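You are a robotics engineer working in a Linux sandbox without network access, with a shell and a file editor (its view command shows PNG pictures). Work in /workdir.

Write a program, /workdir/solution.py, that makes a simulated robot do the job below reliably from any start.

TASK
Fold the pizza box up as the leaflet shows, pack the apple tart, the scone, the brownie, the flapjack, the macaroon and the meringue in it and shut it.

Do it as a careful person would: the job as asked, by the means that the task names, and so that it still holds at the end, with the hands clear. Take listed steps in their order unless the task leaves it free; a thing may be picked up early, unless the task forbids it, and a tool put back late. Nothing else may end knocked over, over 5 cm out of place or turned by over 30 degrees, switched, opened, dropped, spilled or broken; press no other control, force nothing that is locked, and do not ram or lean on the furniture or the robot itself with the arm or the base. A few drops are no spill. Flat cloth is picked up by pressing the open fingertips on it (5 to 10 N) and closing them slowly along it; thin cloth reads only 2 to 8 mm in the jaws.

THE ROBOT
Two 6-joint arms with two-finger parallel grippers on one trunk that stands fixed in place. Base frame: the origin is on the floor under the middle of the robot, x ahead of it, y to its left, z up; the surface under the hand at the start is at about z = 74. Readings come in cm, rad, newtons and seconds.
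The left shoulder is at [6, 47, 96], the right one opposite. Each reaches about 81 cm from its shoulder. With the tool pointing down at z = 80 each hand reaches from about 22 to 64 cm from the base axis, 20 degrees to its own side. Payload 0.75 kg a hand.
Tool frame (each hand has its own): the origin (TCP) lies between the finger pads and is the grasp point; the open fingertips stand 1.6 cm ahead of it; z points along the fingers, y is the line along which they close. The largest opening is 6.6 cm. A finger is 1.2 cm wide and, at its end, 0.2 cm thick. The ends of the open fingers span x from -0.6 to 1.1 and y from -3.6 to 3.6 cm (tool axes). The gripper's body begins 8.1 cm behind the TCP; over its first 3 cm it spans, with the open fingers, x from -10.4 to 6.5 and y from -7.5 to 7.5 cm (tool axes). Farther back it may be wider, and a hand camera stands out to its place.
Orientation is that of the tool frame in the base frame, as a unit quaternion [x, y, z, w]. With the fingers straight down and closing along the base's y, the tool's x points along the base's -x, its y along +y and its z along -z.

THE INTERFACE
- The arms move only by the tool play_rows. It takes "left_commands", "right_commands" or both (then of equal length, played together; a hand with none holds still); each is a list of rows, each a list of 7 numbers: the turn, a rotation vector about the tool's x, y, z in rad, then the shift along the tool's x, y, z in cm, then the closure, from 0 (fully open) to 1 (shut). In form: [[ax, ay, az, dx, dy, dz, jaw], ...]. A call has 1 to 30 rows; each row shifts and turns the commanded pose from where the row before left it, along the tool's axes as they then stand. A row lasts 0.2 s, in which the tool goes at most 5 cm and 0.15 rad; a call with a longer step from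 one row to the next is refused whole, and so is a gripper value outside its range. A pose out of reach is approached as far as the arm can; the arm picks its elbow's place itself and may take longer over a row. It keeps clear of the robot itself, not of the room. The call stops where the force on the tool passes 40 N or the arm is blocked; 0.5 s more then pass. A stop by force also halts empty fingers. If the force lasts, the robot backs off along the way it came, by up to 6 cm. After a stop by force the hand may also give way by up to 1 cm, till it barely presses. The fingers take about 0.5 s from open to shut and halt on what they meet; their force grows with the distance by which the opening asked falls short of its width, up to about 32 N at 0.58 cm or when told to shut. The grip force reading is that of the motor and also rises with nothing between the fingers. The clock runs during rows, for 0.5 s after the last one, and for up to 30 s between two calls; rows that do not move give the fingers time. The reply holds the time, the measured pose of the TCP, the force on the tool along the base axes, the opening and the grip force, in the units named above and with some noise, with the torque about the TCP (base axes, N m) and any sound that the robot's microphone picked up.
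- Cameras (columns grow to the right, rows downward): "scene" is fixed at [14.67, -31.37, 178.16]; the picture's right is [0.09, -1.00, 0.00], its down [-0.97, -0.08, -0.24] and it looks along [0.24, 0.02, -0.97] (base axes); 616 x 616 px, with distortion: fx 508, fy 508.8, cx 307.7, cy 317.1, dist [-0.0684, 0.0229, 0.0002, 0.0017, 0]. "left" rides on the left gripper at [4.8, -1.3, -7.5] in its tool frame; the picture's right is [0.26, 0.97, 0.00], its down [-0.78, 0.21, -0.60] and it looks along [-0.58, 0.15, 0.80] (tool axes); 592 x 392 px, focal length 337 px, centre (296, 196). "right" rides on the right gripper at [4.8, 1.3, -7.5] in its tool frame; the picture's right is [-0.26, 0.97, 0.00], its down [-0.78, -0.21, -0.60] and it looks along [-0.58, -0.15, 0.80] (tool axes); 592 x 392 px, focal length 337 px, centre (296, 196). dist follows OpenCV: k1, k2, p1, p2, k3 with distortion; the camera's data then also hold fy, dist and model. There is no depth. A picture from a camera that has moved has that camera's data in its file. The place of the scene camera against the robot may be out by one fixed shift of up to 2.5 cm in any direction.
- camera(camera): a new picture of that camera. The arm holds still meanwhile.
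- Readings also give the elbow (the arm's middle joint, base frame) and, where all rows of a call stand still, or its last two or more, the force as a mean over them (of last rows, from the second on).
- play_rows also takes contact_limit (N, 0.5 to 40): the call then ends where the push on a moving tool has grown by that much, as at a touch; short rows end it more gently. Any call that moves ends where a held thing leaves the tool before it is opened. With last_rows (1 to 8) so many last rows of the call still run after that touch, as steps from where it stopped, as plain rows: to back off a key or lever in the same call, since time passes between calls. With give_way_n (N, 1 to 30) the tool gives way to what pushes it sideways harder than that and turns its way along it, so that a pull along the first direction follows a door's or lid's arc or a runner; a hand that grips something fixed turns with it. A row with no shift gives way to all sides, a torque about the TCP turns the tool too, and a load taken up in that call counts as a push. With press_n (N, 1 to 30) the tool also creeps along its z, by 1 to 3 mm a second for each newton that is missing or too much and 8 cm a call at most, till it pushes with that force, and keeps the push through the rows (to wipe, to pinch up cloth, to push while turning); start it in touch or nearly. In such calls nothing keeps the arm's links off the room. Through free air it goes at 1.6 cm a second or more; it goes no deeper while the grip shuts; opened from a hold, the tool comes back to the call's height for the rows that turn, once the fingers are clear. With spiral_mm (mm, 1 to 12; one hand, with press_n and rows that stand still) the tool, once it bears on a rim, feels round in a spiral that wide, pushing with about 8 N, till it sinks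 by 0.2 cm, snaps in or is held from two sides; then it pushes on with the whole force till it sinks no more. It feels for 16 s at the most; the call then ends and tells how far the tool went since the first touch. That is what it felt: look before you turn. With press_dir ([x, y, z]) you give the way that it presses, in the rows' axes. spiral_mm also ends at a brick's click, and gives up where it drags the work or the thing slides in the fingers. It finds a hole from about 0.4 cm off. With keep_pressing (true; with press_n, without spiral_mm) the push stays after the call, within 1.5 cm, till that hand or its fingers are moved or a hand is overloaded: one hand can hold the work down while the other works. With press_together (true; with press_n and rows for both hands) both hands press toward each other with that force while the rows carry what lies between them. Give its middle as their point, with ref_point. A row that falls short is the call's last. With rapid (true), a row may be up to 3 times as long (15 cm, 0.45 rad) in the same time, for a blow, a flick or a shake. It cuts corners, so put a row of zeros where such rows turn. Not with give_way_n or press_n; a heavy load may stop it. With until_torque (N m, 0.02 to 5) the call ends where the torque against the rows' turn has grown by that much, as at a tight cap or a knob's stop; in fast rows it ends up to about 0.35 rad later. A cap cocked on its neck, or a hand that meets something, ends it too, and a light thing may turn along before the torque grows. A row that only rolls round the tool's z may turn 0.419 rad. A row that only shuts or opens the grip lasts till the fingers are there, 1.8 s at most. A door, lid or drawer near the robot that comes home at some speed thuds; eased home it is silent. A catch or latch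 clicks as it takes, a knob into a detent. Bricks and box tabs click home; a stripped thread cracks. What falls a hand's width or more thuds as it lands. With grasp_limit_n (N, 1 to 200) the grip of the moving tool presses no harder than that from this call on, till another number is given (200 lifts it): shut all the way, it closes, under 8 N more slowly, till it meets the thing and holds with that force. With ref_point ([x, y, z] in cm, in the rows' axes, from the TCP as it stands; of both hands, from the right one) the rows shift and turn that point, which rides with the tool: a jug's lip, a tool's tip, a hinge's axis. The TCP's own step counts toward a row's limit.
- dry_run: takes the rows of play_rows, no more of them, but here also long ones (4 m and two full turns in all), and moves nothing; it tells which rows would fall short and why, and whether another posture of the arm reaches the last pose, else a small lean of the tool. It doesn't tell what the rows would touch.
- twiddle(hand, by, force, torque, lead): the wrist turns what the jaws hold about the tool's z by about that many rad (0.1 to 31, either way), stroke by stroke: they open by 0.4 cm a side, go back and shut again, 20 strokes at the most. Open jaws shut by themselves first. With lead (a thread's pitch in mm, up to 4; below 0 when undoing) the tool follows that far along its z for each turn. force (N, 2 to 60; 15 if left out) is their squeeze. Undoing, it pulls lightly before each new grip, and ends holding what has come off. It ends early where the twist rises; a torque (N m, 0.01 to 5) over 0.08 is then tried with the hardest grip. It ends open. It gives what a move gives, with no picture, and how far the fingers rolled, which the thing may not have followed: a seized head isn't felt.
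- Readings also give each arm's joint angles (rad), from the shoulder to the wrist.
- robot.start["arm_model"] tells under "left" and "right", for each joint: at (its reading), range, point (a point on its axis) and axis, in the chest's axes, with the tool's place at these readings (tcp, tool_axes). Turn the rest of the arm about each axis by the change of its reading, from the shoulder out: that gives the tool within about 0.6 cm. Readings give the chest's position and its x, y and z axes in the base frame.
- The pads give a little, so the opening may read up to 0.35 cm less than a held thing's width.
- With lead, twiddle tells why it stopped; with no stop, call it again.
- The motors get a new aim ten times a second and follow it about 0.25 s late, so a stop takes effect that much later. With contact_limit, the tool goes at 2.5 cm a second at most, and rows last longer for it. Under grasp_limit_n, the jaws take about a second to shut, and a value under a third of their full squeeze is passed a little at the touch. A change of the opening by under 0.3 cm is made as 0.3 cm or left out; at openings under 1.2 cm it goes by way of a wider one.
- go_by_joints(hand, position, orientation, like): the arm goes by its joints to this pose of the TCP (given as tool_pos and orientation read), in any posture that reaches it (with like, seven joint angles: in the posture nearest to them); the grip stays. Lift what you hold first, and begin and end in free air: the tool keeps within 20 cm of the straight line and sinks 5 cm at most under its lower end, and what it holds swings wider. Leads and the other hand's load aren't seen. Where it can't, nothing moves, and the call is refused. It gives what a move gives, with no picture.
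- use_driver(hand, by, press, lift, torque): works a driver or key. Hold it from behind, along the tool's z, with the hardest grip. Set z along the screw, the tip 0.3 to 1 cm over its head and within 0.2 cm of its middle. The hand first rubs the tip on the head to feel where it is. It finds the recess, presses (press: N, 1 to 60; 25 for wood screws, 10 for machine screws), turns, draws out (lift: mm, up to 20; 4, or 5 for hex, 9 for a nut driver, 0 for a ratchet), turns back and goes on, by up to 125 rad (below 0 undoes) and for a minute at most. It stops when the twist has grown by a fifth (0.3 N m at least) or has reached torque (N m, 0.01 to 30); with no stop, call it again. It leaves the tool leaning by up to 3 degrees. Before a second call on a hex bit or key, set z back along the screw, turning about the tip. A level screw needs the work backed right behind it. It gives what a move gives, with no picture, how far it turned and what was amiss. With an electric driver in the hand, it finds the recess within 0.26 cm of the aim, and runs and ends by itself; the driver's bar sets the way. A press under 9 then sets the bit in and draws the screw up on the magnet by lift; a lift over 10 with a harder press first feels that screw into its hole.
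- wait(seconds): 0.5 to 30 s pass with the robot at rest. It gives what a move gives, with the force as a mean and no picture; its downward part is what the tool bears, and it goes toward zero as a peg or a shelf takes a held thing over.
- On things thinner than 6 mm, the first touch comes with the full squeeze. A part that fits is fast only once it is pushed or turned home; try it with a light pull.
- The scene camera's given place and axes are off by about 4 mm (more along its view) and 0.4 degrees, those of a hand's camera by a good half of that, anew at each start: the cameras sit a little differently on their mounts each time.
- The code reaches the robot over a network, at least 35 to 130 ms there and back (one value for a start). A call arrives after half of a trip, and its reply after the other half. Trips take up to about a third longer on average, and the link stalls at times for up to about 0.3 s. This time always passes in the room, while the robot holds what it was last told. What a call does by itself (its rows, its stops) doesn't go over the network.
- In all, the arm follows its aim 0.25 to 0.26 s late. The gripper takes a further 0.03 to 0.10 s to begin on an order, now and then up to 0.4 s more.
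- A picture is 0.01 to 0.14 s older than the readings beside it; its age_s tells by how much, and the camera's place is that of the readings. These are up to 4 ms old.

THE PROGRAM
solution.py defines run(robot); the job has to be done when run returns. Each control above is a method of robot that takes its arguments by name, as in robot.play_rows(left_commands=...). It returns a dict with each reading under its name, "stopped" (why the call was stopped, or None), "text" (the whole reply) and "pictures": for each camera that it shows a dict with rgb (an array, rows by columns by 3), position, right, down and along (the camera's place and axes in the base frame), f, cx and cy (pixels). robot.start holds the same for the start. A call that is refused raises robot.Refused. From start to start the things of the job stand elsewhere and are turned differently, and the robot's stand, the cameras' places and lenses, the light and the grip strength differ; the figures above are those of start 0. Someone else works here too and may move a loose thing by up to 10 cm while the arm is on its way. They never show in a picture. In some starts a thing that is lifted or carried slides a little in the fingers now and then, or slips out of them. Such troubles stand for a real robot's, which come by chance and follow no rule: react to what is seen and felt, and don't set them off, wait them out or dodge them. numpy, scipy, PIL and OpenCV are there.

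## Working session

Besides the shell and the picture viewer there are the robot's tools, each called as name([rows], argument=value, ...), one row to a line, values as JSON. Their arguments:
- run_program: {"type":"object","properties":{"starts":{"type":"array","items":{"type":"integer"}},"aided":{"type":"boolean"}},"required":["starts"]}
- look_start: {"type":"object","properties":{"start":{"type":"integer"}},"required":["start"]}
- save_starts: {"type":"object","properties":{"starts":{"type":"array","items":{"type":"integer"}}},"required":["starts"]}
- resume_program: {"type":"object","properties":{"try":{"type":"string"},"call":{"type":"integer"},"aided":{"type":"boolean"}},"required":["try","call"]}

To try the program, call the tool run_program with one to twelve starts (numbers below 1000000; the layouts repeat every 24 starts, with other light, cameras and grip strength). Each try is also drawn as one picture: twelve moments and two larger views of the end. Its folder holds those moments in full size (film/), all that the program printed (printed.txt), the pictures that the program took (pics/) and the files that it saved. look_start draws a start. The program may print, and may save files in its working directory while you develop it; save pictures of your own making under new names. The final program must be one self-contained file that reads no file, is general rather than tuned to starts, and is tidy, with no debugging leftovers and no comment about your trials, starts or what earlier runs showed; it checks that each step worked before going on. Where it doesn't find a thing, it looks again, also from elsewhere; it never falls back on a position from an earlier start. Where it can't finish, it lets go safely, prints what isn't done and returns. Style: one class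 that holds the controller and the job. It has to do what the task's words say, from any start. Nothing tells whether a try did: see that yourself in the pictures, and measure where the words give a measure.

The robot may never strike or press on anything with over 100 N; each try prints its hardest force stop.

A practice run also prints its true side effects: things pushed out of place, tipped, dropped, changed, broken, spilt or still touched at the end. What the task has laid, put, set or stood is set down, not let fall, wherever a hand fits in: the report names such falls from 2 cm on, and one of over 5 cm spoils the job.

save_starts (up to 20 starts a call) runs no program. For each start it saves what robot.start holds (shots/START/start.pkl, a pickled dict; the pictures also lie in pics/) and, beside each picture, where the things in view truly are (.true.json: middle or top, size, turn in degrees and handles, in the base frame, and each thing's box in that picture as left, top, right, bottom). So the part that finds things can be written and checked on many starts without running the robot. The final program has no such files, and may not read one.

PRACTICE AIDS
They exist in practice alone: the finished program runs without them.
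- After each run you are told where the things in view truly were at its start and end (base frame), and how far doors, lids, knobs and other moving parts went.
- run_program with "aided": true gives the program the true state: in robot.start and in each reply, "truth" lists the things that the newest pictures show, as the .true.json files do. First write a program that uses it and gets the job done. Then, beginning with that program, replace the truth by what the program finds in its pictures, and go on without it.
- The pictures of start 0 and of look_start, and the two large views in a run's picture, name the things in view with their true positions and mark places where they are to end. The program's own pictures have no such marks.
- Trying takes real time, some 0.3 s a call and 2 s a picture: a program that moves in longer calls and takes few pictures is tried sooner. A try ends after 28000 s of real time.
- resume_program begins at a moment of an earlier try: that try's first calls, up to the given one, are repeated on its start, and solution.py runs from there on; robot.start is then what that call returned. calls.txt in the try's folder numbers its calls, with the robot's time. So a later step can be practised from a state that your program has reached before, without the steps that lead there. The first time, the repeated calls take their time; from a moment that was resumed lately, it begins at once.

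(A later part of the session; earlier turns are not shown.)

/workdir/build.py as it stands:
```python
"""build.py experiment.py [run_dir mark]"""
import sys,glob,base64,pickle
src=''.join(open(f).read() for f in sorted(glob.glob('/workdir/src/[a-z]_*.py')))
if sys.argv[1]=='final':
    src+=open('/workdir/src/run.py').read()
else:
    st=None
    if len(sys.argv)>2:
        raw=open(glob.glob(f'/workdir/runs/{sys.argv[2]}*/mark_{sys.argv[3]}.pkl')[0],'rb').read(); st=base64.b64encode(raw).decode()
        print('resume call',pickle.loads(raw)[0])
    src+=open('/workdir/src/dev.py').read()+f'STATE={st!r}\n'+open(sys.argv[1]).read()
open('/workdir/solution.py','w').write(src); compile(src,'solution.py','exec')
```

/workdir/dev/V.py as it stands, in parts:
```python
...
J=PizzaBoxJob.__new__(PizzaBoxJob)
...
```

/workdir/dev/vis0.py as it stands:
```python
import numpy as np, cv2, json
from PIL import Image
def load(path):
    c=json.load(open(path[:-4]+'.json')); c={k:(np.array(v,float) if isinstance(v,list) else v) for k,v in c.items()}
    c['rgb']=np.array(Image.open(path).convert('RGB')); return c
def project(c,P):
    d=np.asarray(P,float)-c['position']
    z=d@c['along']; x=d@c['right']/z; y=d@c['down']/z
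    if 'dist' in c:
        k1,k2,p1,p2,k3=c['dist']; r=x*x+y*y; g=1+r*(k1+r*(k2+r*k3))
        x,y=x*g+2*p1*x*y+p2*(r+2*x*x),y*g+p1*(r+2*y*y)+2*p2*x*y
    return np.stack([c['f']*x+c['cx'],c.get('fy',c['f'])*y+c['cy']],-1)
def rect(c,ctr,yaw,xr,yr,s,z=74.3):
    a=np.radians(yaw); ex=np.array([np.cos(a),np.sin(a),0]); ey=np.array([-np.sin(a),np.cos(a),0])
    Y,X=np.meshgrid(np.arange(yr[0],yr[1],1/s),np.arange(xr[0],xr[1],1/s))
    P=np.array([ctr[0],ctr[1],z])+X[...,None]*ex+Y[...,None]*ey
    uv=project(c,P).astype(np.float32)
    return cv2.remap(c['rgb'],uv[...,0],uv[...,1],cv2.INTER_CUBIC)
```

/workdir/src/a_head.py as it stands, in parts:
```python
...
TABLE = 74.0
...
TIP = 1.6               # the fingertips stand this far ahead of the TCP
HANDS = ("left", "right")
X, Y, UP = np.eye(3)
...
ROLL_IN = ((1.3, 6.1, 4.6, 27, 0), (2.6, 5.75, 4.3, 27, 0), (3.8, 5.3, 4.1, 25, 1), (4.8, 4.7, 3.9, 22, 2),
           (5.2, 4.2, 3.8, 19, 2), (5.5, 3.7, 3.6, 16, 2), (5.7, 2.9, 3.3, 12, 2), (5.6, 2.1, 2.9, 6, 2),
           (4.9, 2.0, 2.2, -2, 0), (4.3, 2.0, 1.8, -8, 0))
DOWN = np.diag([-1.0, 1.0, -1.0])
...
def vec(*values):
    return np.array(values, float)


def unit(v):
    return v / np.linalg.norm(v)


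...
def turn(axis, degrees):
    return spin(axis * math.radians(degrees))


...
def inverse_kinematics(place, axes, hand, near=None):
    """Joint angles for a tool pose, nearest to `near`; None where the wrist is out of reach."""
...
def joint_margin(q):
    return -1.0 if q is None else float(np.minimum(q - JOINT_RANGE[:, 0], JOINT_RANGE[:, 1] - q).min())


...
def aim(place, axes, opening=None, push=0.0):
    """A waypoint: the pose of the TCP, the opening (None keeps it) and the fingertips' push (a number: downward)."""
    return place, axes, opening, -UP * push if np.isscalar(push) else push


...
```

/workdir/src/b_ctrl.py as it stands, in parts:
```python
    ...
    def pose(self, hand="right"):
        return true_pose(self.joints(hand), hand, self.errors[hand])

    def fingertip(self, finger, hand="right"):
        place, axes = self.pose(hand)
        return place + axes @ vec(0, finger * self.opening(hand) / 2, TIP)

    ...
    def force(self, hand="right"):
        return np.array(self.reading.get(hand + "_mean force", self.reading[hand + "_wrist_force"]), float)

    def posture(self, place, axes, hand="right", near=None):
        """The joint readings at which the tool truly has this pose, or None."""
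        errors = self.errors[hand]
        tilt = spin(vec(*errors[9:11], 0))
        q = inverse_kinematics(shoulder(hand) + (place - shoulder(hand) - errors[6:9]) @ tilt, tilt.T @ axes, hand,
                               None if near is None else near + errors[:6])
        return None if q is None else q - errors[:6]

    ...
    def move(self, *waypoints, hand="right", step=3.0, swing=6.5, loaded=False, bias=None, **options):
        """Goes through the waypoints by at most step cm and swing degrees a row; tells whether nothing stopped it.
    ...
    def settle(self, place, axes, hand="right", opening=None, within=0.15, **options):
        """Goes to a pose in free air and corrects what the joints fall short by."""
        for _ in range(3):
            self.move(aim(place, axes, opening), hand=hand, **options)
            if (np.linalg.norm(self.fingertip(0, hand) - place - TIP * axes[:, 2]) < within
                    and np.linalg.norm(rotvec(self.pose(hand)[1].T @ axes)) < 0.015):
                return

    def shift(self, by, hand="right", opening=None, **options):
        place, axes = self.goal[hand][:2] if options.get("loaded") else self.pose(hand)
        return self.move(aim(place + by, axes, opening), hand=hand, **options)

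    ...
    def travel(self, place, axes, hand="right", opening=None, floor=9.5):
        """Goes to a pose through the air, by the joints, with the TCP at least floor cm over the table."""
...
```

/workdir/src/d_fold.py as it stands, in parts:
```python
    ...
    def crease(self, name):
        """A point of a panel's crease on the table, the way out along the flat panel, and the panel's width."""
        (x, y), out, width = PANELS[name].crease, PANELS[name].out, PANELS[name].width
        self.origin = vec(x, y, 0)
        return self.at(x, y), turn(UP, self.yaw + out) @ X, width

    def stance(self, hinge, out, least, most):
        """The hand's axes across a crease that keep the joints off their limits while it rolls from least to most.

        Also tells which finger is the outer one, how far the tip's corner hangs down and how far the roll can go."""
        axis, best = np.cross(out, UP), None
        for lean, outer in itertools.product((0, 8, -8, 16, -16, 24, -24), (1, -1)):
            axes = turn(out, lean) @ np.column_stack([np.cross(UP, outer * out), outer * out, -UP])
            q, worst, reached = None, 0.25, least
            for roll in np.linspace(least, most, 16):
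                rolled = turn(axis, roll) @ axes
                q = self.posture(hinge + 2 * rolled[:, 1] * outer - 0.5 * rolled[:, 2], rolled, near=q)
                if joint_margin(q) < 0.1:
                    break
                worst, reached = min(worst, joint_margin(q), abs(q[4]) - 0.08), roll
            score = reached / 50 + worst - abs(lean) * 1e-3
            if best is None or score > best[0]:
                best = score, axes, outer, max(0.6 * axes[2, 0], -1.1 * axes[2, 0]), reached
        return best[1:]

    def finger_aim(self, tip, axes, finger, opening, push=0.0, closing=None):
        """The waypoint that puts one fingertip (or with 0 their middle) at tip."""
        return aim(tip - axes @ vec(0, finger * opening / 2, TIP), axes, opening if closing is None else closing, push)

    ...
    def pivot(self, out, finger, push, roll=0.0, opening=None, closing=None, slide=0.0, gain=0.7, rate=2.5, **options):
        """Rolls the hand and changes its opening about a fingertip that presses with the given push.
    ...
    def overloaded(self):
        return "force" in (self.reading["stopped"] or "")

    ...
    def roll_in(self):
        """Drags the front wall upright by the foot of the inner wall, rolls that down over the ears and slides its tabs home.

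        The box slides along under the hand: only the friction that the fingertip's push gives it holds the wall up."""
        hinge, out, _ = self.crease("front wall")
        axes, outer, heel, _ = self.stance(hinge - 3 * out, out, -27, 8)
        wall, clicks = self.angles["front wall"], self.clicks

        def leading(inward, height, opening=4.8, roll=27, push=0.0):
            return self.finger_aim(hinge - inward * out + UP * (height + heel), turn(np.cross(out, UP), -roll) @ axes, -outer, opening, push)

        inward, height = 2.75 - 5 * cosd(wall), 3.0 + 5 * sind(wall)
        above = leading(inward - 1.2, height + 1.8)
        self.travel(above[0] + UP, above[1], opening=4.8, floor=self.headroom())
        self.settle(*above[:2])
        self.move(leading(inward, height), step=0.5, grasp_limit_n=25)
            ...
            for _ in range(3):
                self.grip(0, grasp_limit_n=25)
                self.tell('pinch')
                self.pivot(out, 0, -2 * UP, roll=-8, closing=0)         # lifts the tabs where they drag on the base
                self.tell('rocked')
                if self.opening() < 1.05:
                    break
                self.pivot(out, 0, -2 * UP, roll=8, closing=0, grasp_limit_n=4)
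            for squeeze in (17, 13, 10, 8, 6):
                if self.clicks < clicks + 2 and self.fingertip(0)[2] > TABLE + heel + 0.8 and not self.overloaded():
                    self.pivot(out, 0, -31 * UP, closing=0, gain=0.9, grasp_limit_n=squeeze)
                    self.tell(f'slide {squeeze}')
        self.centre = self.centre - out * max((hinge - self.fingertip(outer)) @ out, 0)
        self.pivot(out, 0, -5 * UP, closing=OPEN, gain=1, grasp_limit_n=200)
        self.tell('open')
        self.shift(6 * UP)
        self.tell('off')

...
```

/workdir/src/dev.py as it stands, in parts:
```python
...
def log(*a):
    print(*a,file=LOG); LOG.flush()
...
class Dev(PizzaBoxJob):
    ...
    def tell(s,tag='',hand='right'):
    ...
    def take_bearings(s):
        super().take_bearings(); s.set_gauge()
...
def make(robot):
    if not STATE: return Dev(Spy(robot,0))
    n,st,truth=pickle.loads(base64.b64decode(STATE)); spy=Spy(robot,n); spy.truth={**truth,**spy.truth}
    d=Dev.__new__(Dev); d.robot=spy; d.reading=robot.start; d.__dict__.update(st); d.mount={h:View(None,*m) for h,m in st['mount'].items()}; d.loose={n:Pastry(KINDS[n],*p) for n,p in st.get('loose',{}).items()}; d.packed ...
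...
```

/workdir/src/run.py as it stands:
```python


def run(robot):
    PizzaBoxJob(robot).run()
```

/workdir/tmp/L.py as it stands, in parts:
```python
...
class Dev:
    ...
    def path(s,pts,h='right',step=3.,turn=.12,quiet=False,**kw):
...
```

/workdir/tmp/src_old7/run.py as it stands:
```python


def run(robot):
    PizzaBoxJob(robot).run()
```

```bash
cd /workdir; for k in 53 58 50; do echo "=== $k"; awk '/-- prise front wall/{p=1} /mark crease_front/{exit} p{print}' runs/091_start$k/log.txt | sed -E 's/ M\[[^]]*\]//; s/ (Rs|Ls|Rfe|Lfe|Rbe|Lbe)=-?[0-9]+//g' | cut -c1-150 | grep -v level | tail -16; done; for k in 48 49 50 51 52 53 54 55 56 57 58 59; do echo -n "$k: "; awk '/mark crease_front/{p=1} p&&/ on:/{print; exit}' runs/091_start$k/log.txt | grep -oE '(Fw|Wt|Iw)=[0-9]+' | tr '\n' ' '; grep -E '^-- (prise|crease_wall|fold_over)' runs/091_start$k/log.txt | grep -E 'wall' | awk '{printf "%s:%s ", substr($2,1,2), substr($3,1,2)}'; echo; done
```

```text
=== 53
503 rolled 48 held 63: op 4.80/6 F[-1 2 17] [-0.1 0.1 0.5][-0.1 -3.2 4. ] box 38.6,-47.2,183.8 Fw=67 Wt=33 Iw=63
506 off: op 6.60/0 F[0 0 -2] [-0.2 -0.1 5.8][-0.2 -6.6 6.5] box 38.4,-47.3,184.0 Fw=32 Wt=26 Iw=63
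509 LOOK25 q 0.82 err [0.11 0.24] 0.2 Fw=33/32 Iw=38/63
-- prise front wall 33.2 t=781
519 pinch b -0.59: op 4.29/3 F[0 0 17] [-0.1 0.8 0.4][-0.1 -3.5 0.2] box 38.4,-47.3,183.8 Fw=43 Wt=26 Iw=63
520 rolled 4 held 46: op 3.52/2 F[-1 -1 18] [-0.1 0.8 0.4][-0.1 -2.7 0.6] box 38.4,-47.3,183.8 Fw=58 Wt=26 Iw=63
521 rolled 10 held 63: op 2.75/5 F[-1 -1 20] [-0.1 0.8 0.4][-0.1 -1.9 0.9] box 38.4,-47.3,183.8 Fw=73 Wt=22 Iw=56
522 rolled 16 held 74: op 2.15/4 F[-3 0 12] [-0.1 0.6 0.4][-0.1 -1.5 1. ] box 38.4,-47.3,183.7 Fw=83 Wt=18 Iw=46
523 rolled 22 held 83: op 1.85/6 F[2 3 13] [-0.1 0.6 0.4][-0.1 -1.2 1.1] box 38.4,-47.3,183.6 Fw=91 Wt=16 Iw=41
524 rolled 28 held 84: op 1.93/7 F[1 6 15] [-0.1 0.2 0.5][-0.1 -1.5 1.4] box 38.4,-47.4,183.7 Fw=91 Wt=22 Iw=42
525 rolled 33 held 84: op 2.33/7 F[-1 5 15] [-0.1 0.2 0.5][-0.1 -1.8 1.7] box 38.4,-47.4,183.7 Fw=92 Wt=28 Iw=47
526 rolled 39 held 85: op 2.66/7 F[-1 5 19] [-0.1 0.2 0.5][-0.1 -1.9 2.1] box 38.4,-47.4,183.7 Fw=92 Wt=33 Iw=50
527 rolled 43 held 85: op 3.00/7 F[-2 4 20] [-0.1 0.2 0.5][-0.1 -2. 2.5] box 38.4,-47.4,183.7 Fw=92 Wt=37 Iw=50
528 rolled 48 held 85: op 3.28/6 F[-2 3 21] [-0.1 0.2 0.5][-0.1 -2. 2.9] box 38.4,-47.4,183.7 Fw=92 Wt=41 Iw=50
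531 off: op 6.56/0 F[0 0 -2] [0.2 0.1 6.8][0.2 -6.4 7.5] box 38.2,-47.6,184.1 Fw=52 Wt=26 Iw=50
534 LOOK26 q 0.88 err [ 0.1  -0.12] 0.4 Fw=50/52 Iw=27/50
=== 58
446 rolled 48 held 47: op 5.15/4 F[0 3 19] [-0.1 0.3 0.4][-0.1 -3.2 4.2] box 38.1,-46.1,183.4 Fw=53 Wt=79 Iw=38
449 off: op 6.60/0 F[1 0 -2] [0.2 0.1 4.2][0.1 -6.5 4.9] box 37.8,-46.3,183.8 Fw=24 Wt=50 Iw=42
452 LOOK24 q 0.84 err [0.06 0.04] -0.2 Fw=24/24 Iw=42/42
-- prise front wall 24.5 t=742
462 pinch b -0.49: op 5.21/4 F[1 1 19] [-0.1 1.1 0.3][-0.2 -4.1 0.1] box 37.8,-46.3,183.9 Fw=31 Wt=52 Iw=42
463 rolled 4 held 26: op 4.96/7 F[0 2 19] [-0.1 1. 0.3][-0.1 -4. 0.6] box 37.8,-46.3,183.8 Fw=39 Wt=52 Iw=42
464 rolled 10 held 37: op 4.62/5 F[0 2 15] [-0.1 0.8 0.3][-0.1 -3.8 1.1] box 37.8,-46.4,183.8 Fw=47 Wt=52 Iw=42
465 rolled 16 held 48: op 4.28/4 F[-1 2 15] [-0.1 0.7 0.4][-0.1 -3.4 1.5] box 37.8,-46.4,183.8 Fw=56 Wt=52 Iw=42
466 rolled 22 held 58: op 3.97/5 F[0 3 14] [-0.2 0.6 0.4][-0.2 -3.1 1.8] box 37.8,-46.4,183.8 Fw=65 Wt=52 Iw=42
467 rolled 28 held 72: op 3.38/3 F[0 3 14] [-0.2 0.6 0.4][-0.2 -2.5 1.9] box 37.8,-46.4,183.8 Fw=77 Wt=50 Iw=42
  [468] STOP row 5: the held thing left the tool; the commanded pose is now the mea
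468 rolled 34 held 87: op 2.51/4 F[1 3 9] [-0.1 0.1 0.5][-0.1 -2. 1.8] box 37.8,-46.6,183.8 Fw=89 Wt=42 Iw=36
469 rolled 37 held 89: op 2.51/8 F[-1 1 4] [-0.1 0.1 0.5][-0.1 -2. 2. ] box 37.8,-46.7,183.8 Fw=91 Wt=43 Iw=34
470 rolled 39 held 90: op 2.60/8 F[1 2 11] [-0.1 0.1 0.5][-0.1 -2. 2. ] box 37.8,-46.7,183.8 Fw=91 Wt=44 Iw=34
473 off: op 6.60/0 F[0 0 -3] [0.4 -0.1 6.1][0.3 -6.6 6.6] box 37.6,-47.0,184.1 Fw=49 Wt=44 Iw=34
476 LOOK25 q 0.88 err [0.09 0.24] -0.0 Fw=52/49 Iw=25/34
=== 50
492 rolled 47 held 47: op 5.35/6 F[-1 3 19] [0.1 0.7 0.4][0.1 -2.9 4.3] box 39.7,-49.7,185.0 Fw=58 Wt=77 Iw=36
495 off: op 6.60/0 F[0 1 -3] [0.6 0.6 4.2][0.4 -6. 4.9] box 39.5,-49.9,185.3 Fw=20 Wt=52 Iw=37
498 LOOK26 q 0.87 err [-0.05 -0.04] -0.5 Fw=21/20 Iw=38/37
-- prise front wall 21.4 t=776
508 pinch b -0.62: op 5.06/4 F[-1 1 19] [0.2 0.9 0.2][0.1 -4.2 -0. ] box 39.4,-49.9,185.3 Fw=30 Wt=53 Iw=37
509 rolled 3 held 20: op 4.94/6 F[0 3 21] [0.1 0.8 0.2][0.1 -4.1 0.4] box 39.4,-49.9,185.3 Fw=37 Wt=53 Iw=37
510 rolled 9 held 32: op 4.64/6 F[0 4 15] [0.2 0.7 0.2][0.1 -3.9 0.9] box 39.5,-49.9,185.4 Fw=44 Wt=53 Iw=37
511 rolled 15 held 52: op 3.90/7 F[-1 2 18] [0.1 0.7 0.3][0.1 -3.1 1.2] box 39.5,-49.9,185.4 Fw=60 Wt=53 Iw=37
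512 rolled 21 held 65: op 3.31/3 F[0 2 14] [0.1 0.5 0.3][0.1 -2.6 1.4] box 39.4,-49.9,185.4 Fw=72 Wt=52 Iw=37
513 rolled 27 held 79: op 2.60/3 F[0 2 13] [0.1 0.1 0.3][0.1 -2.3 1.4] box 39.4,-50.2,185.3 Fw=81 Wt=46 Iw=34
514 rolled 33 held 89: op 2.25/7 F[0 2 12] [0.2 0. 0.3][0.1 -1.9 1.5] box 39.4,-50.2,185.3 Fw=91 Wt=40 Iw=31
515 rolled 35 held 90: op 2.35/7 F[0 3 16] [0.2 0. 0.3][0.1 -1.9 1.6] box 39.4,-50.2,185.3 Fw=91 Wt=43 Iw=31
518 off: op 6.58/0 F[0 0 -3] [0.7 0.1 5.8][0.5 -6.5 6.3] box 39.3,-50.4,185.6 Fw=49 Wt=44 Iw=31
521 LOOK27 q 0.89 err [ 0.1  -0.39] -0.6 Fw=42/49 Iw=34/31
   CHEAT front wall 42 -> 49
   CHEAT inner wall 34 -> 27
48: Fw=40 Wt=53 Iw=47 pr:in pr:in pr:in cr:18 fo:wa fo:wa pr:fr pr:fr 
49: Fw=36 Wt=32 Iw=68 pr:in pr:in pr:in cr:18 fo:wa fo:wa pr:fr pr:fr 
50: Fw=48 Wt=54 Iw=37 pr:in pr:in cr:18 fo:wa pr:fr fo:wa pr:fr pr:fr pr:fr 
51: Fw=40 Iw=47 Wt=53 pr:in pr:in pr:in cr:18 fo:wa pr:fr pr:fr 
52: Fw=42 Wt=55 Iw=47 pr:in pr:in pr:in cr:18 fo:wa fo:wa pr:fr pr:fr pr:fr 
53: Fw=52 Wt=27 Iw=69 pr:in pr:in pr:in cr:18 fo:wa pr:fr pr:fr pr:fr 
54: Fw=42 Wt=53 Iw=48 pr:in pr:in pr:in cr:18 cr:19 fo:wa pr:fr pr:fr 
55: Fw=42 Wt=56 Iw=41 pr:in pr:in pr:in cr:18 fo:wa pr:fr cr:21 fo:wa pr:fr pr:fr 
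56: Fw=41 Wt=63 Iw=41 pr:in pr:in cr:18 fo:wa pr:fr fo:wa pr:fr pr:fr 
57: Wt=42 Fw=47 Iw=48 pr:in pr:in pr:in cr:18 fo:wa pr:fr cr:21 fo:wa pr:fr pr:fr pr:fr 
58: Fw=48 Wt=50 Iw=41 pr:in pr:in pr:in cr:18 fo:wa pr:fr pr:fr 
59: Fw=45 Wt=33 Iw=66 pr:in pr:in pr:in cr:18 fo:wa pr:fr pr:fr 
```

```bash
cd /workdir; for d in runs/089* runs/090* runs/091*; do echo "$d $(stat -c %y $d/solution.py | cut -c12-19) $(stat -c %y $d/log.txt | cut -c12-19) $(stat -c %y $d/film.png | cut -c12-19) $(tail -1 $d/log.txt | cut -c1-40) calls $(wc -l < $d/calls.txt)"; done; ls -la --time-style=full-iso runs/091_start58/mark* | cut -c30-120
```

```text
runs/089_start2 01:15:44 01:42:18 00:00:00 time 1404.1 calls 880
runs/090_start25 02:08:16 02:17:37 00:00:00 time 280.1 calls 164
runs/090_start26 02:07:41 02:19:02 00:00:00 time 337.5 calls 192
runs/090_start31 02:08:14 02:20:57 00:00:00 time 388.7 calls 212
runs/090_start33 02:07:36 02:19:49 00:00:00 time 363.0 calls 216
runs/090_start34 02:08:15 02:20:47 00:00:00 time 389.1 calls 213
runs/090_start37 02:07:40 02:18:20 00:00:00 time 314.4 calls 186
runs/090_start38 02:07:35 02:19:12 00:00:00 time 347.5 calls 192
runs/090_start40 02:07:06 02:18:22 00:00:00 time 335.6 calls 198
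runs/090_start43 02:07:07 02:18:09 00:00:00 time 321.7 calls 186
runs/090_start45 02:08:12 02:22:24 00:00:00 time 431.1 calls 258
runs/090_start46 02:07:04 02:20:52 00:00:00 time 409.9 calls 230
runs/090_start47 02:07:07 02:18:43 00:00:00 time 336.1 calls 187
runs/091_start48 02:33:31 03:19:10 00:00:00 time 1095.5 calls 661
runs/091_start49 02:33:26 03:25:34 00:00:00 time 1240.1 calls 753
runs/091_start50 02:33:23 03:54:25 00:00:00 time 1939.2 calls 1190
runs/091_start51 02:32:51 03:56:13 00:00:00 time 1962.2 calls 1146
runs/091_start52 02:32:58 03:17:41 00:00:00 time 1104.2 calls 689
runs/091_start53 02:32:25 03:18:35 00:00:00 time 1089.2 calls 701
runs/091_start54 02:32:23 03:20:40 00:00:00 time 1121.6 calls 706
runs/091_start55 02:32:58 03:23:32 00:00:00 time 1223.6 calls 724
runs/091_start56 02:32:54 03:20:41 00:00:00 time 1159.6 calls 721
runs/091_start57 02:32:19 03:18:59 00:00:00 time 1112.9 calls 735
runs/091_start58 02:32:23 03:52:55 00:00:00 time 1954.4 calls 1183
runs/091_start59 02:33:28 03:22:18 00:00:00 time 1158.2 calls 703
 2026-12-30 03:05:21.696409136 +0000 runs/091_start58/mark_crease_front.pkl
 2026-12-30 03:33:21.523252850 +0000 runs/091_start58/mark_fold_box.pkl
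 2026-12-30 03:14:05.566025636 +0000 runs/091_start58/mark_fold_ears_back.pkl
 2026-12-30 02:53:03.400814846 +0000 runs/091_start58/mark_fold_ears_front.pkl
 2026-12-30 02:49:30.353783203 +0000 runs/091_start58/mark_fold_sides.pkl
 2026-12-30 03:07:52.242467834 +0000 runs/091_start58/mark_lock_front.pkl
 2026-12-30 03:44:19.486349972 +0000 runs/091_start58/mark_pack.pkl
 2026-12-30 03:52:39.708094318 +0000 runs/091_start58/mark_shut_box.pkl
 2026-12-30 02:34:24.747914983 +0000 runs/091_start58/mark_take_bearings.pkl
```

```bash
cd /workdir; cat > tmp/e_block.py <<'E'
def run(robot):
    d=make(robot); d.take_bearings()
    def probe(tip,axes,label):
        d.travel(*d.finger_aim(tip+2*UP,axes,0,1.0)[:2],opening=1.0,floor=6)
        d.settle(*d.finger_aim(tip,axes,0,1.0)[:2])
        for k in range(14):
            d.move(aim(d.goal['right'][0]-0.4*UP,axes),loaded=True,step=0.4)
            p,R=d.pose(); t=d.fingertip(0)
            log(label,k,t-TABLE*UP,'tilt',round(math.degrees(math.asin(R[2,0])),1),d.force(),d.reading['right_moment'])
            if d.force()[2]>14 or d.reading['stopped']: break
        d.shift(8*UP)
    probe(vec(30,-75,TABLE+1.5),turn(UP,-30)@DOWN,'tips')
    for a,h in ((25,-3.0),(33,-1.5),(45,1.5)):
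        probe(vec(18.5,-72,TABLE+h),DOWN@turn(Y,a),f'a{a}')
E
python3 build.py tmp/e_block.py; python3 - <<'E'
import sys; sys.path.insert(0,'/workdir/dev')
from V import *
for a,h in ((25,-3.0),(25,-7),(33,-1.5),(45,1.5)):
    R=DOWN@turn(Y,a); print(inverse_kinematics(vec(18.5,-72,74+h)-TIP*R[:,2],R,'right'))
E
```

```text
[-0.86  0.57  2.17 -0.48  0.76 -0.45]
[-0.86  0.7   2.13 -0.53  0.68 -0.38]
[-0.8   0.59  2.1  -0.5   0.94 -0.4 ]
[-0.73  0.63  2.   -0.53  1.21 -0.36]
```

run_program(starts=[53], aided=true)

```text
start 53: the program ran to its end; ended at 103 s after 66 calls; force stops 0; side effects: none; picture: runs/092_start53/film.png
truly, at the start (base frame, cm): pizza box middle [46.6, -36.5, 74.1], turned -177.0 degrees; apple tart middle [35.1, 6.3, 74.9], turned -94.0 degrees; pizza box inside top [46.6, -36.7, 74.3], turned -177.0 degrees; scone middle [33.6, -4.1, 75.2], turned -60.0 degrees; brownie middle [44.7, 5.3, 75.0], turned -99.0 degrees; flapjack middle [44.0, -8.6, 74.9], turned -11.0 degrees; macaroon middle [58.8, -7.7, 75.2], turned -88.0 degrees; meringue middle [50.1, -2.5, 75.2], turned -104.0 degrees; pizza box right side middle [34.4, -37.1, 74.1], turned to 0.0 degrees (shut 90.0, open 0.0); pizza box right front ear middle [33.9, -24.4, 74.1], turned to -0.0 degrees (shut 90.0, open 0.0); pizza box front wall middle [46.0, -23.9, 74.1], turned to -0.0 degrees (shut 90.0, open 0.0); pizza box wall top middle [45.9, -21.0, 74.1], turned to -0.0 degrees (shut 90.0, open 0.0); pizza box inner wall middle [45.8, -18.2, 74.1], turned to 0.0 degrees (shut 90.0, open 0.0); pizza box right back ear middle [35.0, -49.7, 74.1], turned to 0.0 degrees (shut 90.0, open 0.0); pizza box back wall middle [47.2, -49.2, 74.1],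 turned to -0.0 degrees (shut 90.0, open 0.0); folded green t-shirt middle [40.5, 86.1, 77.0], turned -89.0 degrees
truly, at the end (base frame, cm): pizza box middle [46.6, -36.5, 74.1], turned -177.0 degrees; apple tart middle [35.1, 6.3, 74.9], turned -94.0 degrees; pizza box inside top [46.6, -36.7, 74.3], turned -177.0 degrees; scone middle [33.6, -4.1, 75.2], turned -60.0 degrees; brownie middle [44.7, 5.3, 75.0], turned -99.0 degrees; flapjack middle [44.0, -8.6, 74.9], turned -11.0 degrees; macaroon middle [58.8, -7.7, 75.2], turned -88.0 degrees; meringue middle [50.1, -2.5, 75.2], turned -104.0 degrees; pizza box right lid wing middle [36.6, -62.2, 74.1], turned to 0.0 degrees (shut 90.0, open 0.0); pizza box right back ear middle [35.0, -49.7, 74.1], turned to 0.0 degrees (shut 90.0, open 0.0); pizza box lid flap middle [48.2, -73.0, 74.1], turned to 0.0 degrees (shut 90.0, open 0.0); pizza box lid middle [47.7, -61.3, 74.1], turned to 0.0 degrees (shut 90.0, open 0.0); pizza box back wall middle [47.2, -49.2, 74.1], turned to -0.0 degrees (shut 90.0, open 0.0); pizza box right side middle [34.4, -37.1, 74.1], turned to 0.0 degrees (shut 90.0, open 0.0); pizza box left lid wing middle [58.9, -61.2, 74.1], turned to 0.0 degrees (shut 90.0, open 0.0)
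truly, parts that move: pizza box right side turns from 90 (shut) to 0 (open) degrees: 0 at the start, 0 to 0 on the way, 0 at the end; pizza box right front ear turns from 90 (shut) to 0 (open) degrees: -0 at the start, -0 to -0 on the way, -0 at the end; pizza box front wall turns from 90 (shut) to 0 (open) degrees: -0 at the start, -0 to -0 on the way, -0 at the end; pizza box wall top turns from 90 (shut) to 0 (open) degrees: -0 at the start, -0 to -0 on the way, -0 at the end; pizza box inner wall turns from 90 (shut) to 0 (open) degrees: 0 at the start, 0 to 0 on the way, 0 at the end; pizza box right back ear turns from 90 (shut) to 0 (open) degrees: 0 at the start, 0 to 0 on the way, 0 at the end; pizza box back wall turns from 90 (shut) to 0 (open) degrees: -0 at the start, -0 to -0 on the way, -0 at the end; pizza box left side turns from 90 (shut) to 0 (open) degrees: 0 at the start, 0 to 0 on the way, 0 at the end
```

```bash
cd /workdir; grep -v calibrate runs/092*/log.txt | cut -c1-150
```

```text
-- find_box t=0
errors right [ 0.  -0.3  0.2  0.6  0.2  1.3 -0.  -0.   0.2  0.7  0.6  0.4  0.7 -1.7 -0.1 -1.2  0. ]
-- find_box t=59
gauge [-0.52  0.56  0.  ] 0.2
tips 0 [ 30.   -75.05   0.97] tilt 0.0 [-0.6  1.2  1.7] [0.03, 0.07, 0.03]
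tips 1 [ 30.01 -75.04   0.62] tilt 0.0 [-0.6  0.3  1.1] [0.05, 0.06, -0.01]
tips 2 [ 29.98 -75.03   0.19] tilt 0.0 [-0.3 -0.4  1.4] [0.1, 0.09, 0.03]
tips 3 [ 30.   -75.06   0.02] tilt 0.0 [-1.6  3.   9.4] [0.18, 0.1, 0.0]
tips 4 [ 30.   -75.09  -0.02] tilt -0.1 [-4.7  5.3 21. ] [0.36, 0.18, 0.04]
a25 0 [ 18.48 -71.99  -3.44] tilt 25.2 [-2.   1.7  1.3] [0.05, 0.11, -0.03]
a25 1 [ 18.55 -72.02  -3.89] tilt 25.0 [-1.2  1.   2.1] [0.05, 0.1, -0.1]
a25 2 [ 18.43 -72.16  -4.09] tilt 25.3 [-3.7  2.1 12.5] [0.35, -0.42, 0.1]
a25 3 [ 18.27 -72.27  -4.31] tilt 25.3 [-5.6  3.6 21. ] [0.19, -0.87, 0.15]
a33 0 [ 18.57 -72.07  -2.03] tilt 33.2 [-0.9  0.6  1.7] [0.03, 0.08, -0.08]
a33 1 [ 18.54 -72.01  -2.3 ] tilt 33.2 [-1.7  1.2  2.2] [0.05, 0.1, -0.06]
a33 2 [ 18.55 -72.06  -2.66] tilt 33.1 [-1.   1.6  1.2] [0.0, 0.1, -0.01]
a33 3 [ 18.53 -72.08  -2.96] tilt 33.1 [-2.2  3.4  6.6] [0.11, -0.2, 0.02]
a33 4 [ 18.53 -72.11  -3.04] tilt 33.2 [-4.9  5.8 22.7] [-0.14, -0.82, 0.11]
a45 0 [ 18.47 -72.05   1.06] tilt 45.0 [-0.4  1.7  2.5] [-0.01, 0.1, -0.05]
a45 1 [ 18.43 -72.03   0.69] tilt 45.1 [-1.7  1.4  1.6] [0.05, 0.12, -0.05]
a45 2 [ 18.44 -72.03   0.23] tilt 44.9 [-1.4  2.4  2.7] [0.02, 0.1, -0.02]
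a45 3 [ 18.42 -72.04  -0.15] tilt 45.1 [-2.2  1.2  2.5] [0.05, 0.08, -0.04]
a45 4 [ 18.43 -72.07  -0.48] tilt 45.1 [-2.4  2.5  2.5] [0.04, -0.07, 0.01]
a45 5 [ 18.47 -72.29  -0.59] tilt 44.8 [-7.7  5.2 18.2] [-0.14, -2.22, 0.55]
```

```bash
cd /workdir; cp -r src tmp/src_old8; python3 - <<'E'
import re
p='src/d_fold.py'; s=open(p).read()
s=s.replace('''    def stance(self, hinge, out, least, most):''','''    def stance(self, hinge, out, least, most, leans=(0, 8, -8, 16, -16, 24, -24)):''')
s=s.replace('''        for lean, outer in itertools.product((0, 8, -8, 16, -16, 24, -24), (1, -1)):
            axes = turn(out, lean) @ np.column_stack([np.cross(UP, outer * out), outer * out, -UP])''','''        for lean, outer in itertools.product(leans, (1, -1)):
            axes = np.column_stack([np.cross(UP, outer * out), outer * out, -UP]) @ turn(Y, lean)''')
s=s.replace('''        """Drags the front wall upright by the foot of the inner wall, rolls that down over the ears and slides its tabs home.

        The box slides along under the hand: only the friction that the fingertip's push gives it holds the wall up."""
        hinge, out, _ = self.crease("front wall")
        axes, outer, heel, _ = self.stance(hinge - 3 * out, out, -27, 8)
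        wall, clicks = self.angles["front wall"], self.clicks
''','''        """Drags the front wall upright by the foot of the inner wall, rolls that down over the ears and pushes its tabs home.

        The box slides along under the hand: only the friction that the fingertip's push gives it holds the wall up.
        The hand leans along the wall, so that its body can bear on the wall top while the jaws hold the tabs over their slots."""
        hinge, out, _ = self.crease("front wall")
        axes, outer, heel, _ = self.stance(hinge - 3 * out, out, -27, 8, leans=(31,))
        hinge, wall, clicks = hinge + 6.5 * unit(axes[:, 0] * (1, 1, 0)), self.angles["front wall"], self.clicks
''')
s=s.replace('''            for squeeze in (17, 13, 10, 8, 6):
                if self.clicks < clicks + 2 and self.fingertip(0)[2] > TABLE + heel + 0.8 and not self.overloaded():
                    self.pivot(out, 0, -31 * UP, closing=0, gain=0.9, grasp_limit_n=squeeze)
                    self.tell(f'slide {squeeze}')
''','''            for force, roll in ((10, 7), (18, 0), (25, 0), (30, 0), (30, 0), (30, -3), (30, 3)):
                if self.clicks < clicks + 2 and self.fingertip(0)[2] > TABLE + heel + 0.4 and not self.overloaded():
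                    self.pivot(out, 0, -force * UP, roll=roll, closing=0, gain=0.9, grasp_limit_n=8)
                    self.tell(f'bear {force}')
''')
open(p,'w').write(s)
E
python3 - <<'E'
import sys; sys.path.insert(0,'/workdir/dev')
from V import *
J.errors={h:np.zeros(17) for h in HANDS}
for c,yaw in (((42,-44),180),((36,-48),186),((37,-40),174),((47,-48),174),((47,-40),186)):
    J.centre=vec(*c,TABLE); J.yaw=yaw
    hinge,out,_=J.crease('front wall')
    axes,outer,heel,most=J.stance(hinge-3*out,out,-27,8,leans=(31,))
    hinge=hinge+6.5*unit(axes[:,0]*(1,1,0))
    print(c,yaw,outer,round(heel,2),most,hinge)
    q=None
    for inward,height,opening,roll,push in ((-1.7,8.6,4.8,27,0),ROLL_IN[0],ROLL_IN[4],ROLL_IN[-1],(4,1.3,.8,-16,0)):
        w=J.finger_aim(hinge-inward*out+UP*(height+heel),turn(np.cross(out,UP),-roll)@axes,-outer,opening)
        q=J.posture(*w[:2],near=q); print('   ',q,round(joint_margin(q),2))
E
for k in 50 51; do echo "=== $k"; awk '/mark pack/{p=1} p{print}' runs/091_start$k/log.txt | sed -E 's/ M\[[^]]*\]//; s/ (Rs|Ls|Rfe|Lfe|Fw|Wt|Iw)=-?[0-9]+//g' | cut -c1-170 | grep -v calibrate | head -70; done
```

```text
(42, -44) 180 1 0.31 8.0 [ 35.5  -33.83  74.  ]
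    [ 0.56  0.68  1.51 -0.06  1.65  0.71] 0.55
    [ 0.5   0.68  1.6  -0.09  1.56  0.67] 0.54
    [ 0.37  0.63  1.73 -0.07  1.4   0.5 ] 0.59
    [0.18 0.59 1.84 0.22 1.24 0.01] 0.63
    [ 0.11  0.62  1.86  0.32  1.22 -0.16] 0.61
(36, -48) 186 1 0.31 8.0 [ 28.47 -38.57  74.  ]
    [ 0.59  0.45  1.94 -0.1   1.44  0.67] 0.76
    [ 0.52  0.49  2.   -0.15  1.34  0.64] 0.73
    [ 0.35  0.46  2.09 -0.16  1.21  0.44] 0.76
    [ 0.11  0.46  2.13  0.14  1.1  -0.13] 0.77
    [ 0.03  0.5   2.13  0.22  1.1  -0.31] 0.73
(37, -40) 174 1 0.31 8.0 [ 31.6  -29.21  74.  ]
    [0.65 0.67 1.53 0.07 1.64 0.87] 0.55
    [0.6  0.67 1.64 0.04 1.54 0.82] 0.56
    [0.48 0.59 1.82 0.05 1.36 0.65] 0.64
    [0.29 0.52 2.   0.35 1.12 0.12] 0.7
    [ 0.22  0.53  2.04  0.46  1.08 -0.08] 0.69
(47, -48) 174 1 0.31 8.0 [ 41.6  -37.21  74.  ]
    [ 0.41  0.81  1.26 -0.09  1.78  0.66] 0.42
    [ 0.36  0.81  1.35 -0.12  1.68  0.62] 0.42
    [ 0.24  0.74  1.5  -0.09  1.52  0.47] 0.48
    [0.06 0.7  1.61 0.21 1.36 0.03] 0.52
    [-0.    0.72  1.62  0.3   1.34 -0.13] 0.5
(47, -40) 186 1 0.31 8.0 [ 39.47 -30.57  74.  ]
    [ 0.6   0.81  1.24 -0.1   1.78  0.65] 0.41
    [ 0.55  0.82  1.33 -0.13  1.68  0.61] 0.41
    [ 0.43  0.75  1.48 -0.1   1.53  0.45] 0.47
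    [0.25 0.72 1.58 0.2  1.37 0.02] 0.51
    [ 0.19  0.74  1.6   0.29  1.36 -0.13] 0.49
=== 50
== mark pack at call 1097, t=1759.2
1101 LOOK75 q 0.90 err [-0.05  0.12] -0.6 
-- slide_box right side 40 -9 190 t=1768
1103 astride: op 2.27/0 F[1 0 2] [-1. 0.8 3. ][1.3 0.7 3. ] box 41.2,-41.9,177.1 Rbe=90 Lbe=86
1104 gripped: op 0.19/33 F[-1 1 5] [-0.1 0.8 2.9][0.1 0.8 2.9] box 41.0,-41.8,177.1 Rbe=90 Lbe=86
1106 carried: op 0.18/33 F[2 4 -1] [-0.1 0.7 3. ][0. 0.7 3. ] box 40.1,-9.3,189.0 Rbe=90 Lbe=86
1110 LOOK76 q 0.73 err [0.11 0.16] -0.8/90
1113 LOOK77 q 0.76 err [0.06 0.09] -0.4 
errors left [ 0.7 -0.7  0.6 -0.2  0.3 -0.3  1.6  0.1  1.7  1.2  0.5  0.2  0.  -1.4 -0.5  0.2  0. ]
-- hold_box t=1831
1138 astride: op 2.40/0 F[-1 3 3] [1. -4.5 3.3][-1.4 -4.5 3.3] box 40.2,-9.3,189.1 Rbe=90 Lbe=86
1140 held: op 0.18/33 F[0 0 11] [-0.1 -4.4 3.3][-0.2 -4.4 3.3] box 40.2,-9.3,189.0 Rbe=90 Lbe=86
-- lift_lid t=1841
1142 astride: op 3.99/0 F[-1 0 1] [-11.7 37.1 1.1][-11.7 33.4 2.6] box 40.2,-9.3,188.8 Rw=94 Fl=67 Lw=94
1143 gripped: op 0.19/34 F[-2 0 7] [-11.7 35.2 1.7][-11.7 35. 1.7] box 40.2,-9.3,188.8 Rw=94 Fl=66 Lw=94
1144 lift 33: op 0.18/33 F[-1 1 -5] [-11.5 30.6 14.9][-11.5 30.4 14.9] box 40.1,-9.3,189.0 Bw=23 Rbe=90 Fl=56 Lid=12 Lw=94
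1145 lift 67: op 0.18/34 F[-4 -2 -4] [-11.6 19.4 23.7][-11.6 19.3 23.7] box 40.2,-9.2,188.9 Bw=56 Rbe=90 Fl=54 Lid=12 Lw=94
1146 lift 100: op 0.18/33 F[-4 -6 -4] [-11.5 5.5 25.4][-11.5 5.4 25.3] box 40.2,-9.2,189.2 Bw=91 Rbe=90 Fl=43 Lid=9 Lw=94
1148 back: op 0.18/33 F[4 4 -2] [-11.5 26.6 18.4][-11.5 26.5 18.3] box 40.2,-9.2,189.0 Bw=42 Rw=94 Fl=82 Lw=94
1149 off: op 2.97/0 F[1 0 -2] [-11.6 26.7 24.3][-11.7 23.9 23.2] box 40.2,-9.2,189.0 Bw=32 Rbe=90 Fl=68 Lw=94
1152 LOOK78 q 0.86 err [-0.  0.] -0.4 Bw=31/32 Fl=69/68?
-- lower_lid t=1867
1154 behind: op 0.00/26 F[0 -1 2] [-9.7 30.8 6.6][-9.7 30.8 6.6] box 40.2,-9.2,189.0 Bw=32 Rw=94 Fl=68 Lw=94
1155 push 112: op 0.00/26 F[-4 -3 -1] [-10.3 4.7 21.1][-10.3 4.7 21.1] box 40.2,-9.2,189.0 Bw=91 Rw=94 Fl=68 Lid=19 Lw=94
1159 push 152: op 0.00/26 F[-3 -4 1] [-10.2 -4.2 14.1][-10.2 -4.2 14.1] box 40.2,-9.2,189.0 Bw=91 Rw=94 Fl=68 Lid=58 Lw=94
1160 slid: op 0.00/25 F[4 2 -1] [-10. 1.3 10.5][-10. 1.3 10.5] box 40.2,-9.2,189.0 Bw=90 Rw=94 Fl=67 Lid=59 Lw=94
-- tuck_flap t=1888
1162 block: op 3.90/1 F[4 -4 1] [-2.4 -5.2 11.8][-1.1 -8.7 10.7] box 46.3,-9.3,169.8 Bw=86 Rbe=89 Rw=93 Fl=62 Lid=74
1166 backstop: op 0.00/26 F[3 1 -3] [-7.3 10.9 4.1][-7.3 10.9 4.1] box 46.3,-9.3,169.8 Bw=86 Rbe=89 Lbe=89 Rw=93 Fl=62 Lid=73
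1167 tuck 158: op 3.94/2 F[-4 8 2] [-2.3 -4.9 11.6][-1. -8.5 10.5] box 46.8,-9.9,169.8 Bw=85 Rbe=89 Lbe=89 Rw=93 Fl=65 Lid=74
1168 tuck 159: op 3.96/3 F[-6 10 2] [-2.3 -4.8 11.3][-1. -8.4 10. ] box 47.1,-10.3,169.5 Bw=85 Rbe=89 Lbe=89 Rw=93 Fl=73 Lid=75
1169 tuck 160: op 3.97/3 F[-1 5 4] [-2.4 -4.8 10.8][-1.1 -8.4 9.6] box 47.3,-10.5,169.3 Bw=86 Rbe=89 Lbe=89 Rw=93 Fl=79 Lid=76
1170 tuck 164: op 3.94/1 F[4 -3 -1] [-2.3 -5.3 9.3][-1. -8.7 7.7] box 47.3,-10.6,169.2 Bw=86 Rbe=89 Lbe=89 Rw=93 Fl=80
1171 tuck 167: op 3.94/1 F[1 3 6] [-2.2 -5.3 9.3][-1. -8.7 7.6] box 47.3,-10.6,169.8 Bw=86 Rbe=89 Lbe=89 Rw=93 Fl=81
1172 tuck 170: op 3.94/2 F[0 0 5] [-2.2 -5.4 9.2][-1. -8.6 7.2] box 47.4,-10.7,169.2 Bw=86 Rbe=89 Lbe=89 Rw=93 Fl=82
1173 tuck 172.5: op 3.93/1 F[0 3 8] [-2.1 -5. 9. ][-1. -8.1 6.8] box 47.4,-10.7,169.2 Bw=86 Rbe=89 Lbe=89 Rw=93 Fl=78
1174 rolled: op 5.05/0 F[-4 4 0] [-2.5 -4.7 9.2][-0.8 -9.2 7.6] box 47.5,-10.4,168.3 Bw=90 Rbe=90 Lbe=90 Rw=93 Fl=65
1175 withdrawn: op 5.05/0 F[4 -4 -2] [-1.8 -6.5 11.6][-0.1 -11. 10. ] box 47.4,-10.5,167.9 Bw=90 Rbe=90 Lbe=90 Rw=93 Fl=65 Lid=70
-- press_lid t=1917
1180 pressed: op 0.00/25 F[-4 -6 25] [-0.3 -6.1 7.5][-0.3 -6.1 7.5] box 47.1,-9.8,165.5 Bw=91 Rbe=107 Rw=93 Fl=65 Lid=81
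1181 off: op 0.00/26 F[0 1 -3] [0.3 -5. 11.8][0.3 -5. 11.8] box 47.2,-9.7,164.4 Bw=86 Rbe=90 Rw=93 Fl=65 Lid=69
1184 LOOK79 q 0.53 err [-2.95  3.73] 13.3 Lid=87/48
   CHEAT lid 87 -> 48
   CHEAT pose
-- lower_lid t=1928
UNFINISHED a place is out of the arm's reach
time 1939.2
=== 51
== mark pack at call 1055, t=1768.2
1059 LOOK67 q 0.82 err [0.03 0.21] -0.9 
-- slide_box right side 40 -9 190 t=1778
1061 astride: op 2.44/0 F[0 0 2] [-1.2 0.8 3. ][1.3 0.8 3. ] box 41.1,-42.9,178.2 Lbe=87 Rbe=90
1062 gripped: op 0.19/33 F[0 0 5] [-0.1 0.9 3. ][0.1 0.9 2.9] box 41.1,-42.8,178.0 Lbe=87 Rbe=90
1064 carried: op 0.19/33 F[3 4 -3] [-0.2 0.8 3. ][0. 0.8 3. ] box 40.1,-9.2,189.7 Lbe=87 Rbe=90
1068 LOOK68 q 0.55 err [0.17 0.42] -0.9/90
1071 LOOK69 q 0.54 err [-0.01  0.07] -1.2 
   CHEAT pose
errors left [ 0.3 -0.1 -0.  -1.  -0.2  0.7 -1.7 -0.5  1.3  1.5 -0.1  1.4 -0.6 -2.1  0.4 -0.8 -0. ]
-- hold_box t=1845
1094 astride: op 2.42/0 F[-2 3 2] [1.3 -4.2 3.1][-1.2 -4.2 3.1] box 40.1,-9.2,189.8 Lbe=87 Rbe=90
1096 held: op 0.19/33 F[0 -2 11] [0.3 -4.1 3.1][0.1 -4.1 3.1] box 40.2,-9.2,189.5 Lbe=86 Rbe=90
-- lift_lid t=1855
1098 astride: op 4.01/0 F[0 0 0] [-11.8 37. 1.1][-11.8 33.3 2.5] box 40.1,-9.2,189.5 Rw=95 Fl=68 Lw=97
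1099 gripped: op 0.19/33 F[0 0 5] [-11.9 35.1 1.8][-11.9 35. 1.9] box 40.1,-9.2,189.5 Rw=95 Fl=69 Lw=97
1100 lift 33: op 0.19/33 F[0 1 -5] [-11.9 30.4 15.2][-11.9 30.2 15.2] box 40.1,-9.2,189.5 Bw=23 Lid=13 Fl=58 Rbe=90 Lw=97
1101 lift 67: op 0.19/33 F[-3 -3 -2] [-11.9 19.1 23.9][-11.9 19. 23.8] box 40.1,-9.2,189.5 Bw=56 Lid=12 Fl=56 Rbe=90 Lw=97
1102 lift 100: op 0.19/33 F[-3 -8 -2] [-12.1 5.1 25.3][-12.1 5. 25.2] box 40.1,-9.2,189.5 Bw=91 Lid=10 Fl=44 Rbe=90 Lw=97
1104 back: op 0.19/33 F[4 3 -1] [-11.8 26.5 18.7][-11.8 26.3 18.6] box 40.1,-9.2,189.5 Bw=43 Rw=95 Fl=84 Lw=97
1105 off: op 3.02/0 F[0 0 -3] [-11.8 25.8 24.1][-11.8 23. 22.9] box 40.1,-9.2,189.5 Bw=33 Fl=68 Rbe=90 Lw=97
1108 LOOK70 q 0.72 err [ 0.29 -0.15] 1.4 Bw=31/33 Fl=94/68?
-- lower_lid t=1882
1110 behind: op 0.00/26 F[2 0 0] [-10.6 30.9 7. ][-10.6 30.9 7. ] box 40.1,-9.2,189.1 Bw=33 Rw=95 Fl=68 Lw=97
1111 push 112: op 0.00/26 F[-3 -3 0] [-9.7 4.7 21.4][-9.7 4.7 21.4] box 40.1,-9.2,189.1 Bw=91 Lid=19 Rw=95 Fl=68 Lw=97
1115 push 152: op 0.00/26 F[-3 -4 0] [-9.5 -4.1 14.1][-9.5 -4.1 14.1] box 40.1,-9.2,189.5 Bw=91 Lid=58 Rw=95 Fl=68 Lw=97
1116 slid: op 0.00/26 F[3 2 0] [-9.5 1.5 10.6][-9.5 1.5 10.6] box 40.2,-9.2,189.7 Bw=90 Lid=59 Rw=95 Fl=68 Lw=97
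-- tuck_flap t=1909
1118 block: op 3.91/0 F[4 -5 0] [-2.3 -4.8 11.6][-0.9 -8.3 10.5] box 45.7,-9.3,170.0 Bw=85 Lid=73 Rw=95 Fl=60 Rbe=89
1122 backstop: op 0.00/26 F[-3 -1 0] [-7.8 11. 4.1][-7.8 11. 4.1] box 45.7,-9.3,170.0 Bw=86 Lbe=89 Lid=73 Rw=95 Fl=60 Rbe=89
1123 tuck 158: op 3.95/2 F[-4 8 1] [-2.3 -4.6 11.5][-0.9 -8.1 10.4] box 46.1,-9.8,169.9 Bw=85 Lbe=89 Lid=73 Rw=95 Fl=68 Rbe=89
1124 tuck 159: op 3.95/2 F[-4 9 3] [-2.3 -4.5 11. ][-0.9 -8. 9.8] box 46.5,-10.3,169.5 Bw=85 Lbe=89 Lid=75 Rw=94 Fl=75 Rbe=89
1125 tuck 160: op 3.97/3 F[0 4 5] [-2.4 -4.4 10.8][-1. -7.9 9.5] box 46.7,-10.4,169.4 Bw=86 Lbe=89 Lid=75 Rw=94 Fl=85 Rbe=89
1126 tuck 164: op 3.97/3 F[4 -1 0] [-2.3 -4.9 9.1][-0.9 -8.3 7.6] box 46.7,-10.4,169.3 Bw=86 Lbe=89 Lid=81 Rw=94 Fl=83 Rbe=89
1127 tuck 167: op 3.95/2 F[1 3 6] [-2.3 -5. 9. ][-1. -8.2 7.3] box 46.7,-10.4,169.3 Bw=86 Lbe=89 Rw=94 Fl=83 Rbe=89
1128 tuck 170: op 3.95/2 F[0 2 4] [-2.3 -4.9 8.9][-1. -8.1 7. ] box 46.8,-10.5,169.3 Bw=86 Lbe=89 Rw=94 Fl=87 Rbe=89
1129 tuck 172.5: op 3.91/1 F[2 2 10] [-2.3 -4.7 8.8][-1. -7.7 6.7] box 46.8,-10.5,169.3 Bw=86 Lbe=89 Rw=94 Fl=87 Rbe=89
1130 rolled: op 5.04/0 F[-5 4 1] [-2.6 -4.4 8.7][-0.7 -8.7 7.1] box 46.9,-10.3,167.7 Bw=90 Lbe=90 Rw=94 Fl=68 Rbe=90
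1131 withdrawn: op 5.04/0 F[4 -6 -1] [-1.7 -5.9 11.2][0.2 -10.3 9.7] box 46.9,-10.3,167.7 Bw=90 Lbe=90 Lid=70 Rw=94 Fl=68 Rbe=90
-- press_lid t=1940
1136 pressed: op 0.00/26 F[-1 -2 16] [-0.5 -5. 5.7][-0.5 -5. 5.7] box 46.3,-9.5,164.7 Bw=90 Lid=89 Rw=94 Rbe=90
1137 off: op 0.00/26 F[1 0 -4] [-0.4 -4.8 11.4][-0.4 -4.8 11.4] box 46.3,-9.6,164.9 Bw=86 Lid=74 Rw=94 Fl=24 Rbe=89
1140 LOOK71 q 0.54 err [-6.74  3.79] 15.2 Lid=93/54
   CHEAT lid 93 -> 54
   CHEAT pose
-- lower_lid t=1951
UNFINISHED a place is out of the arm's reach
time 1962.2
```

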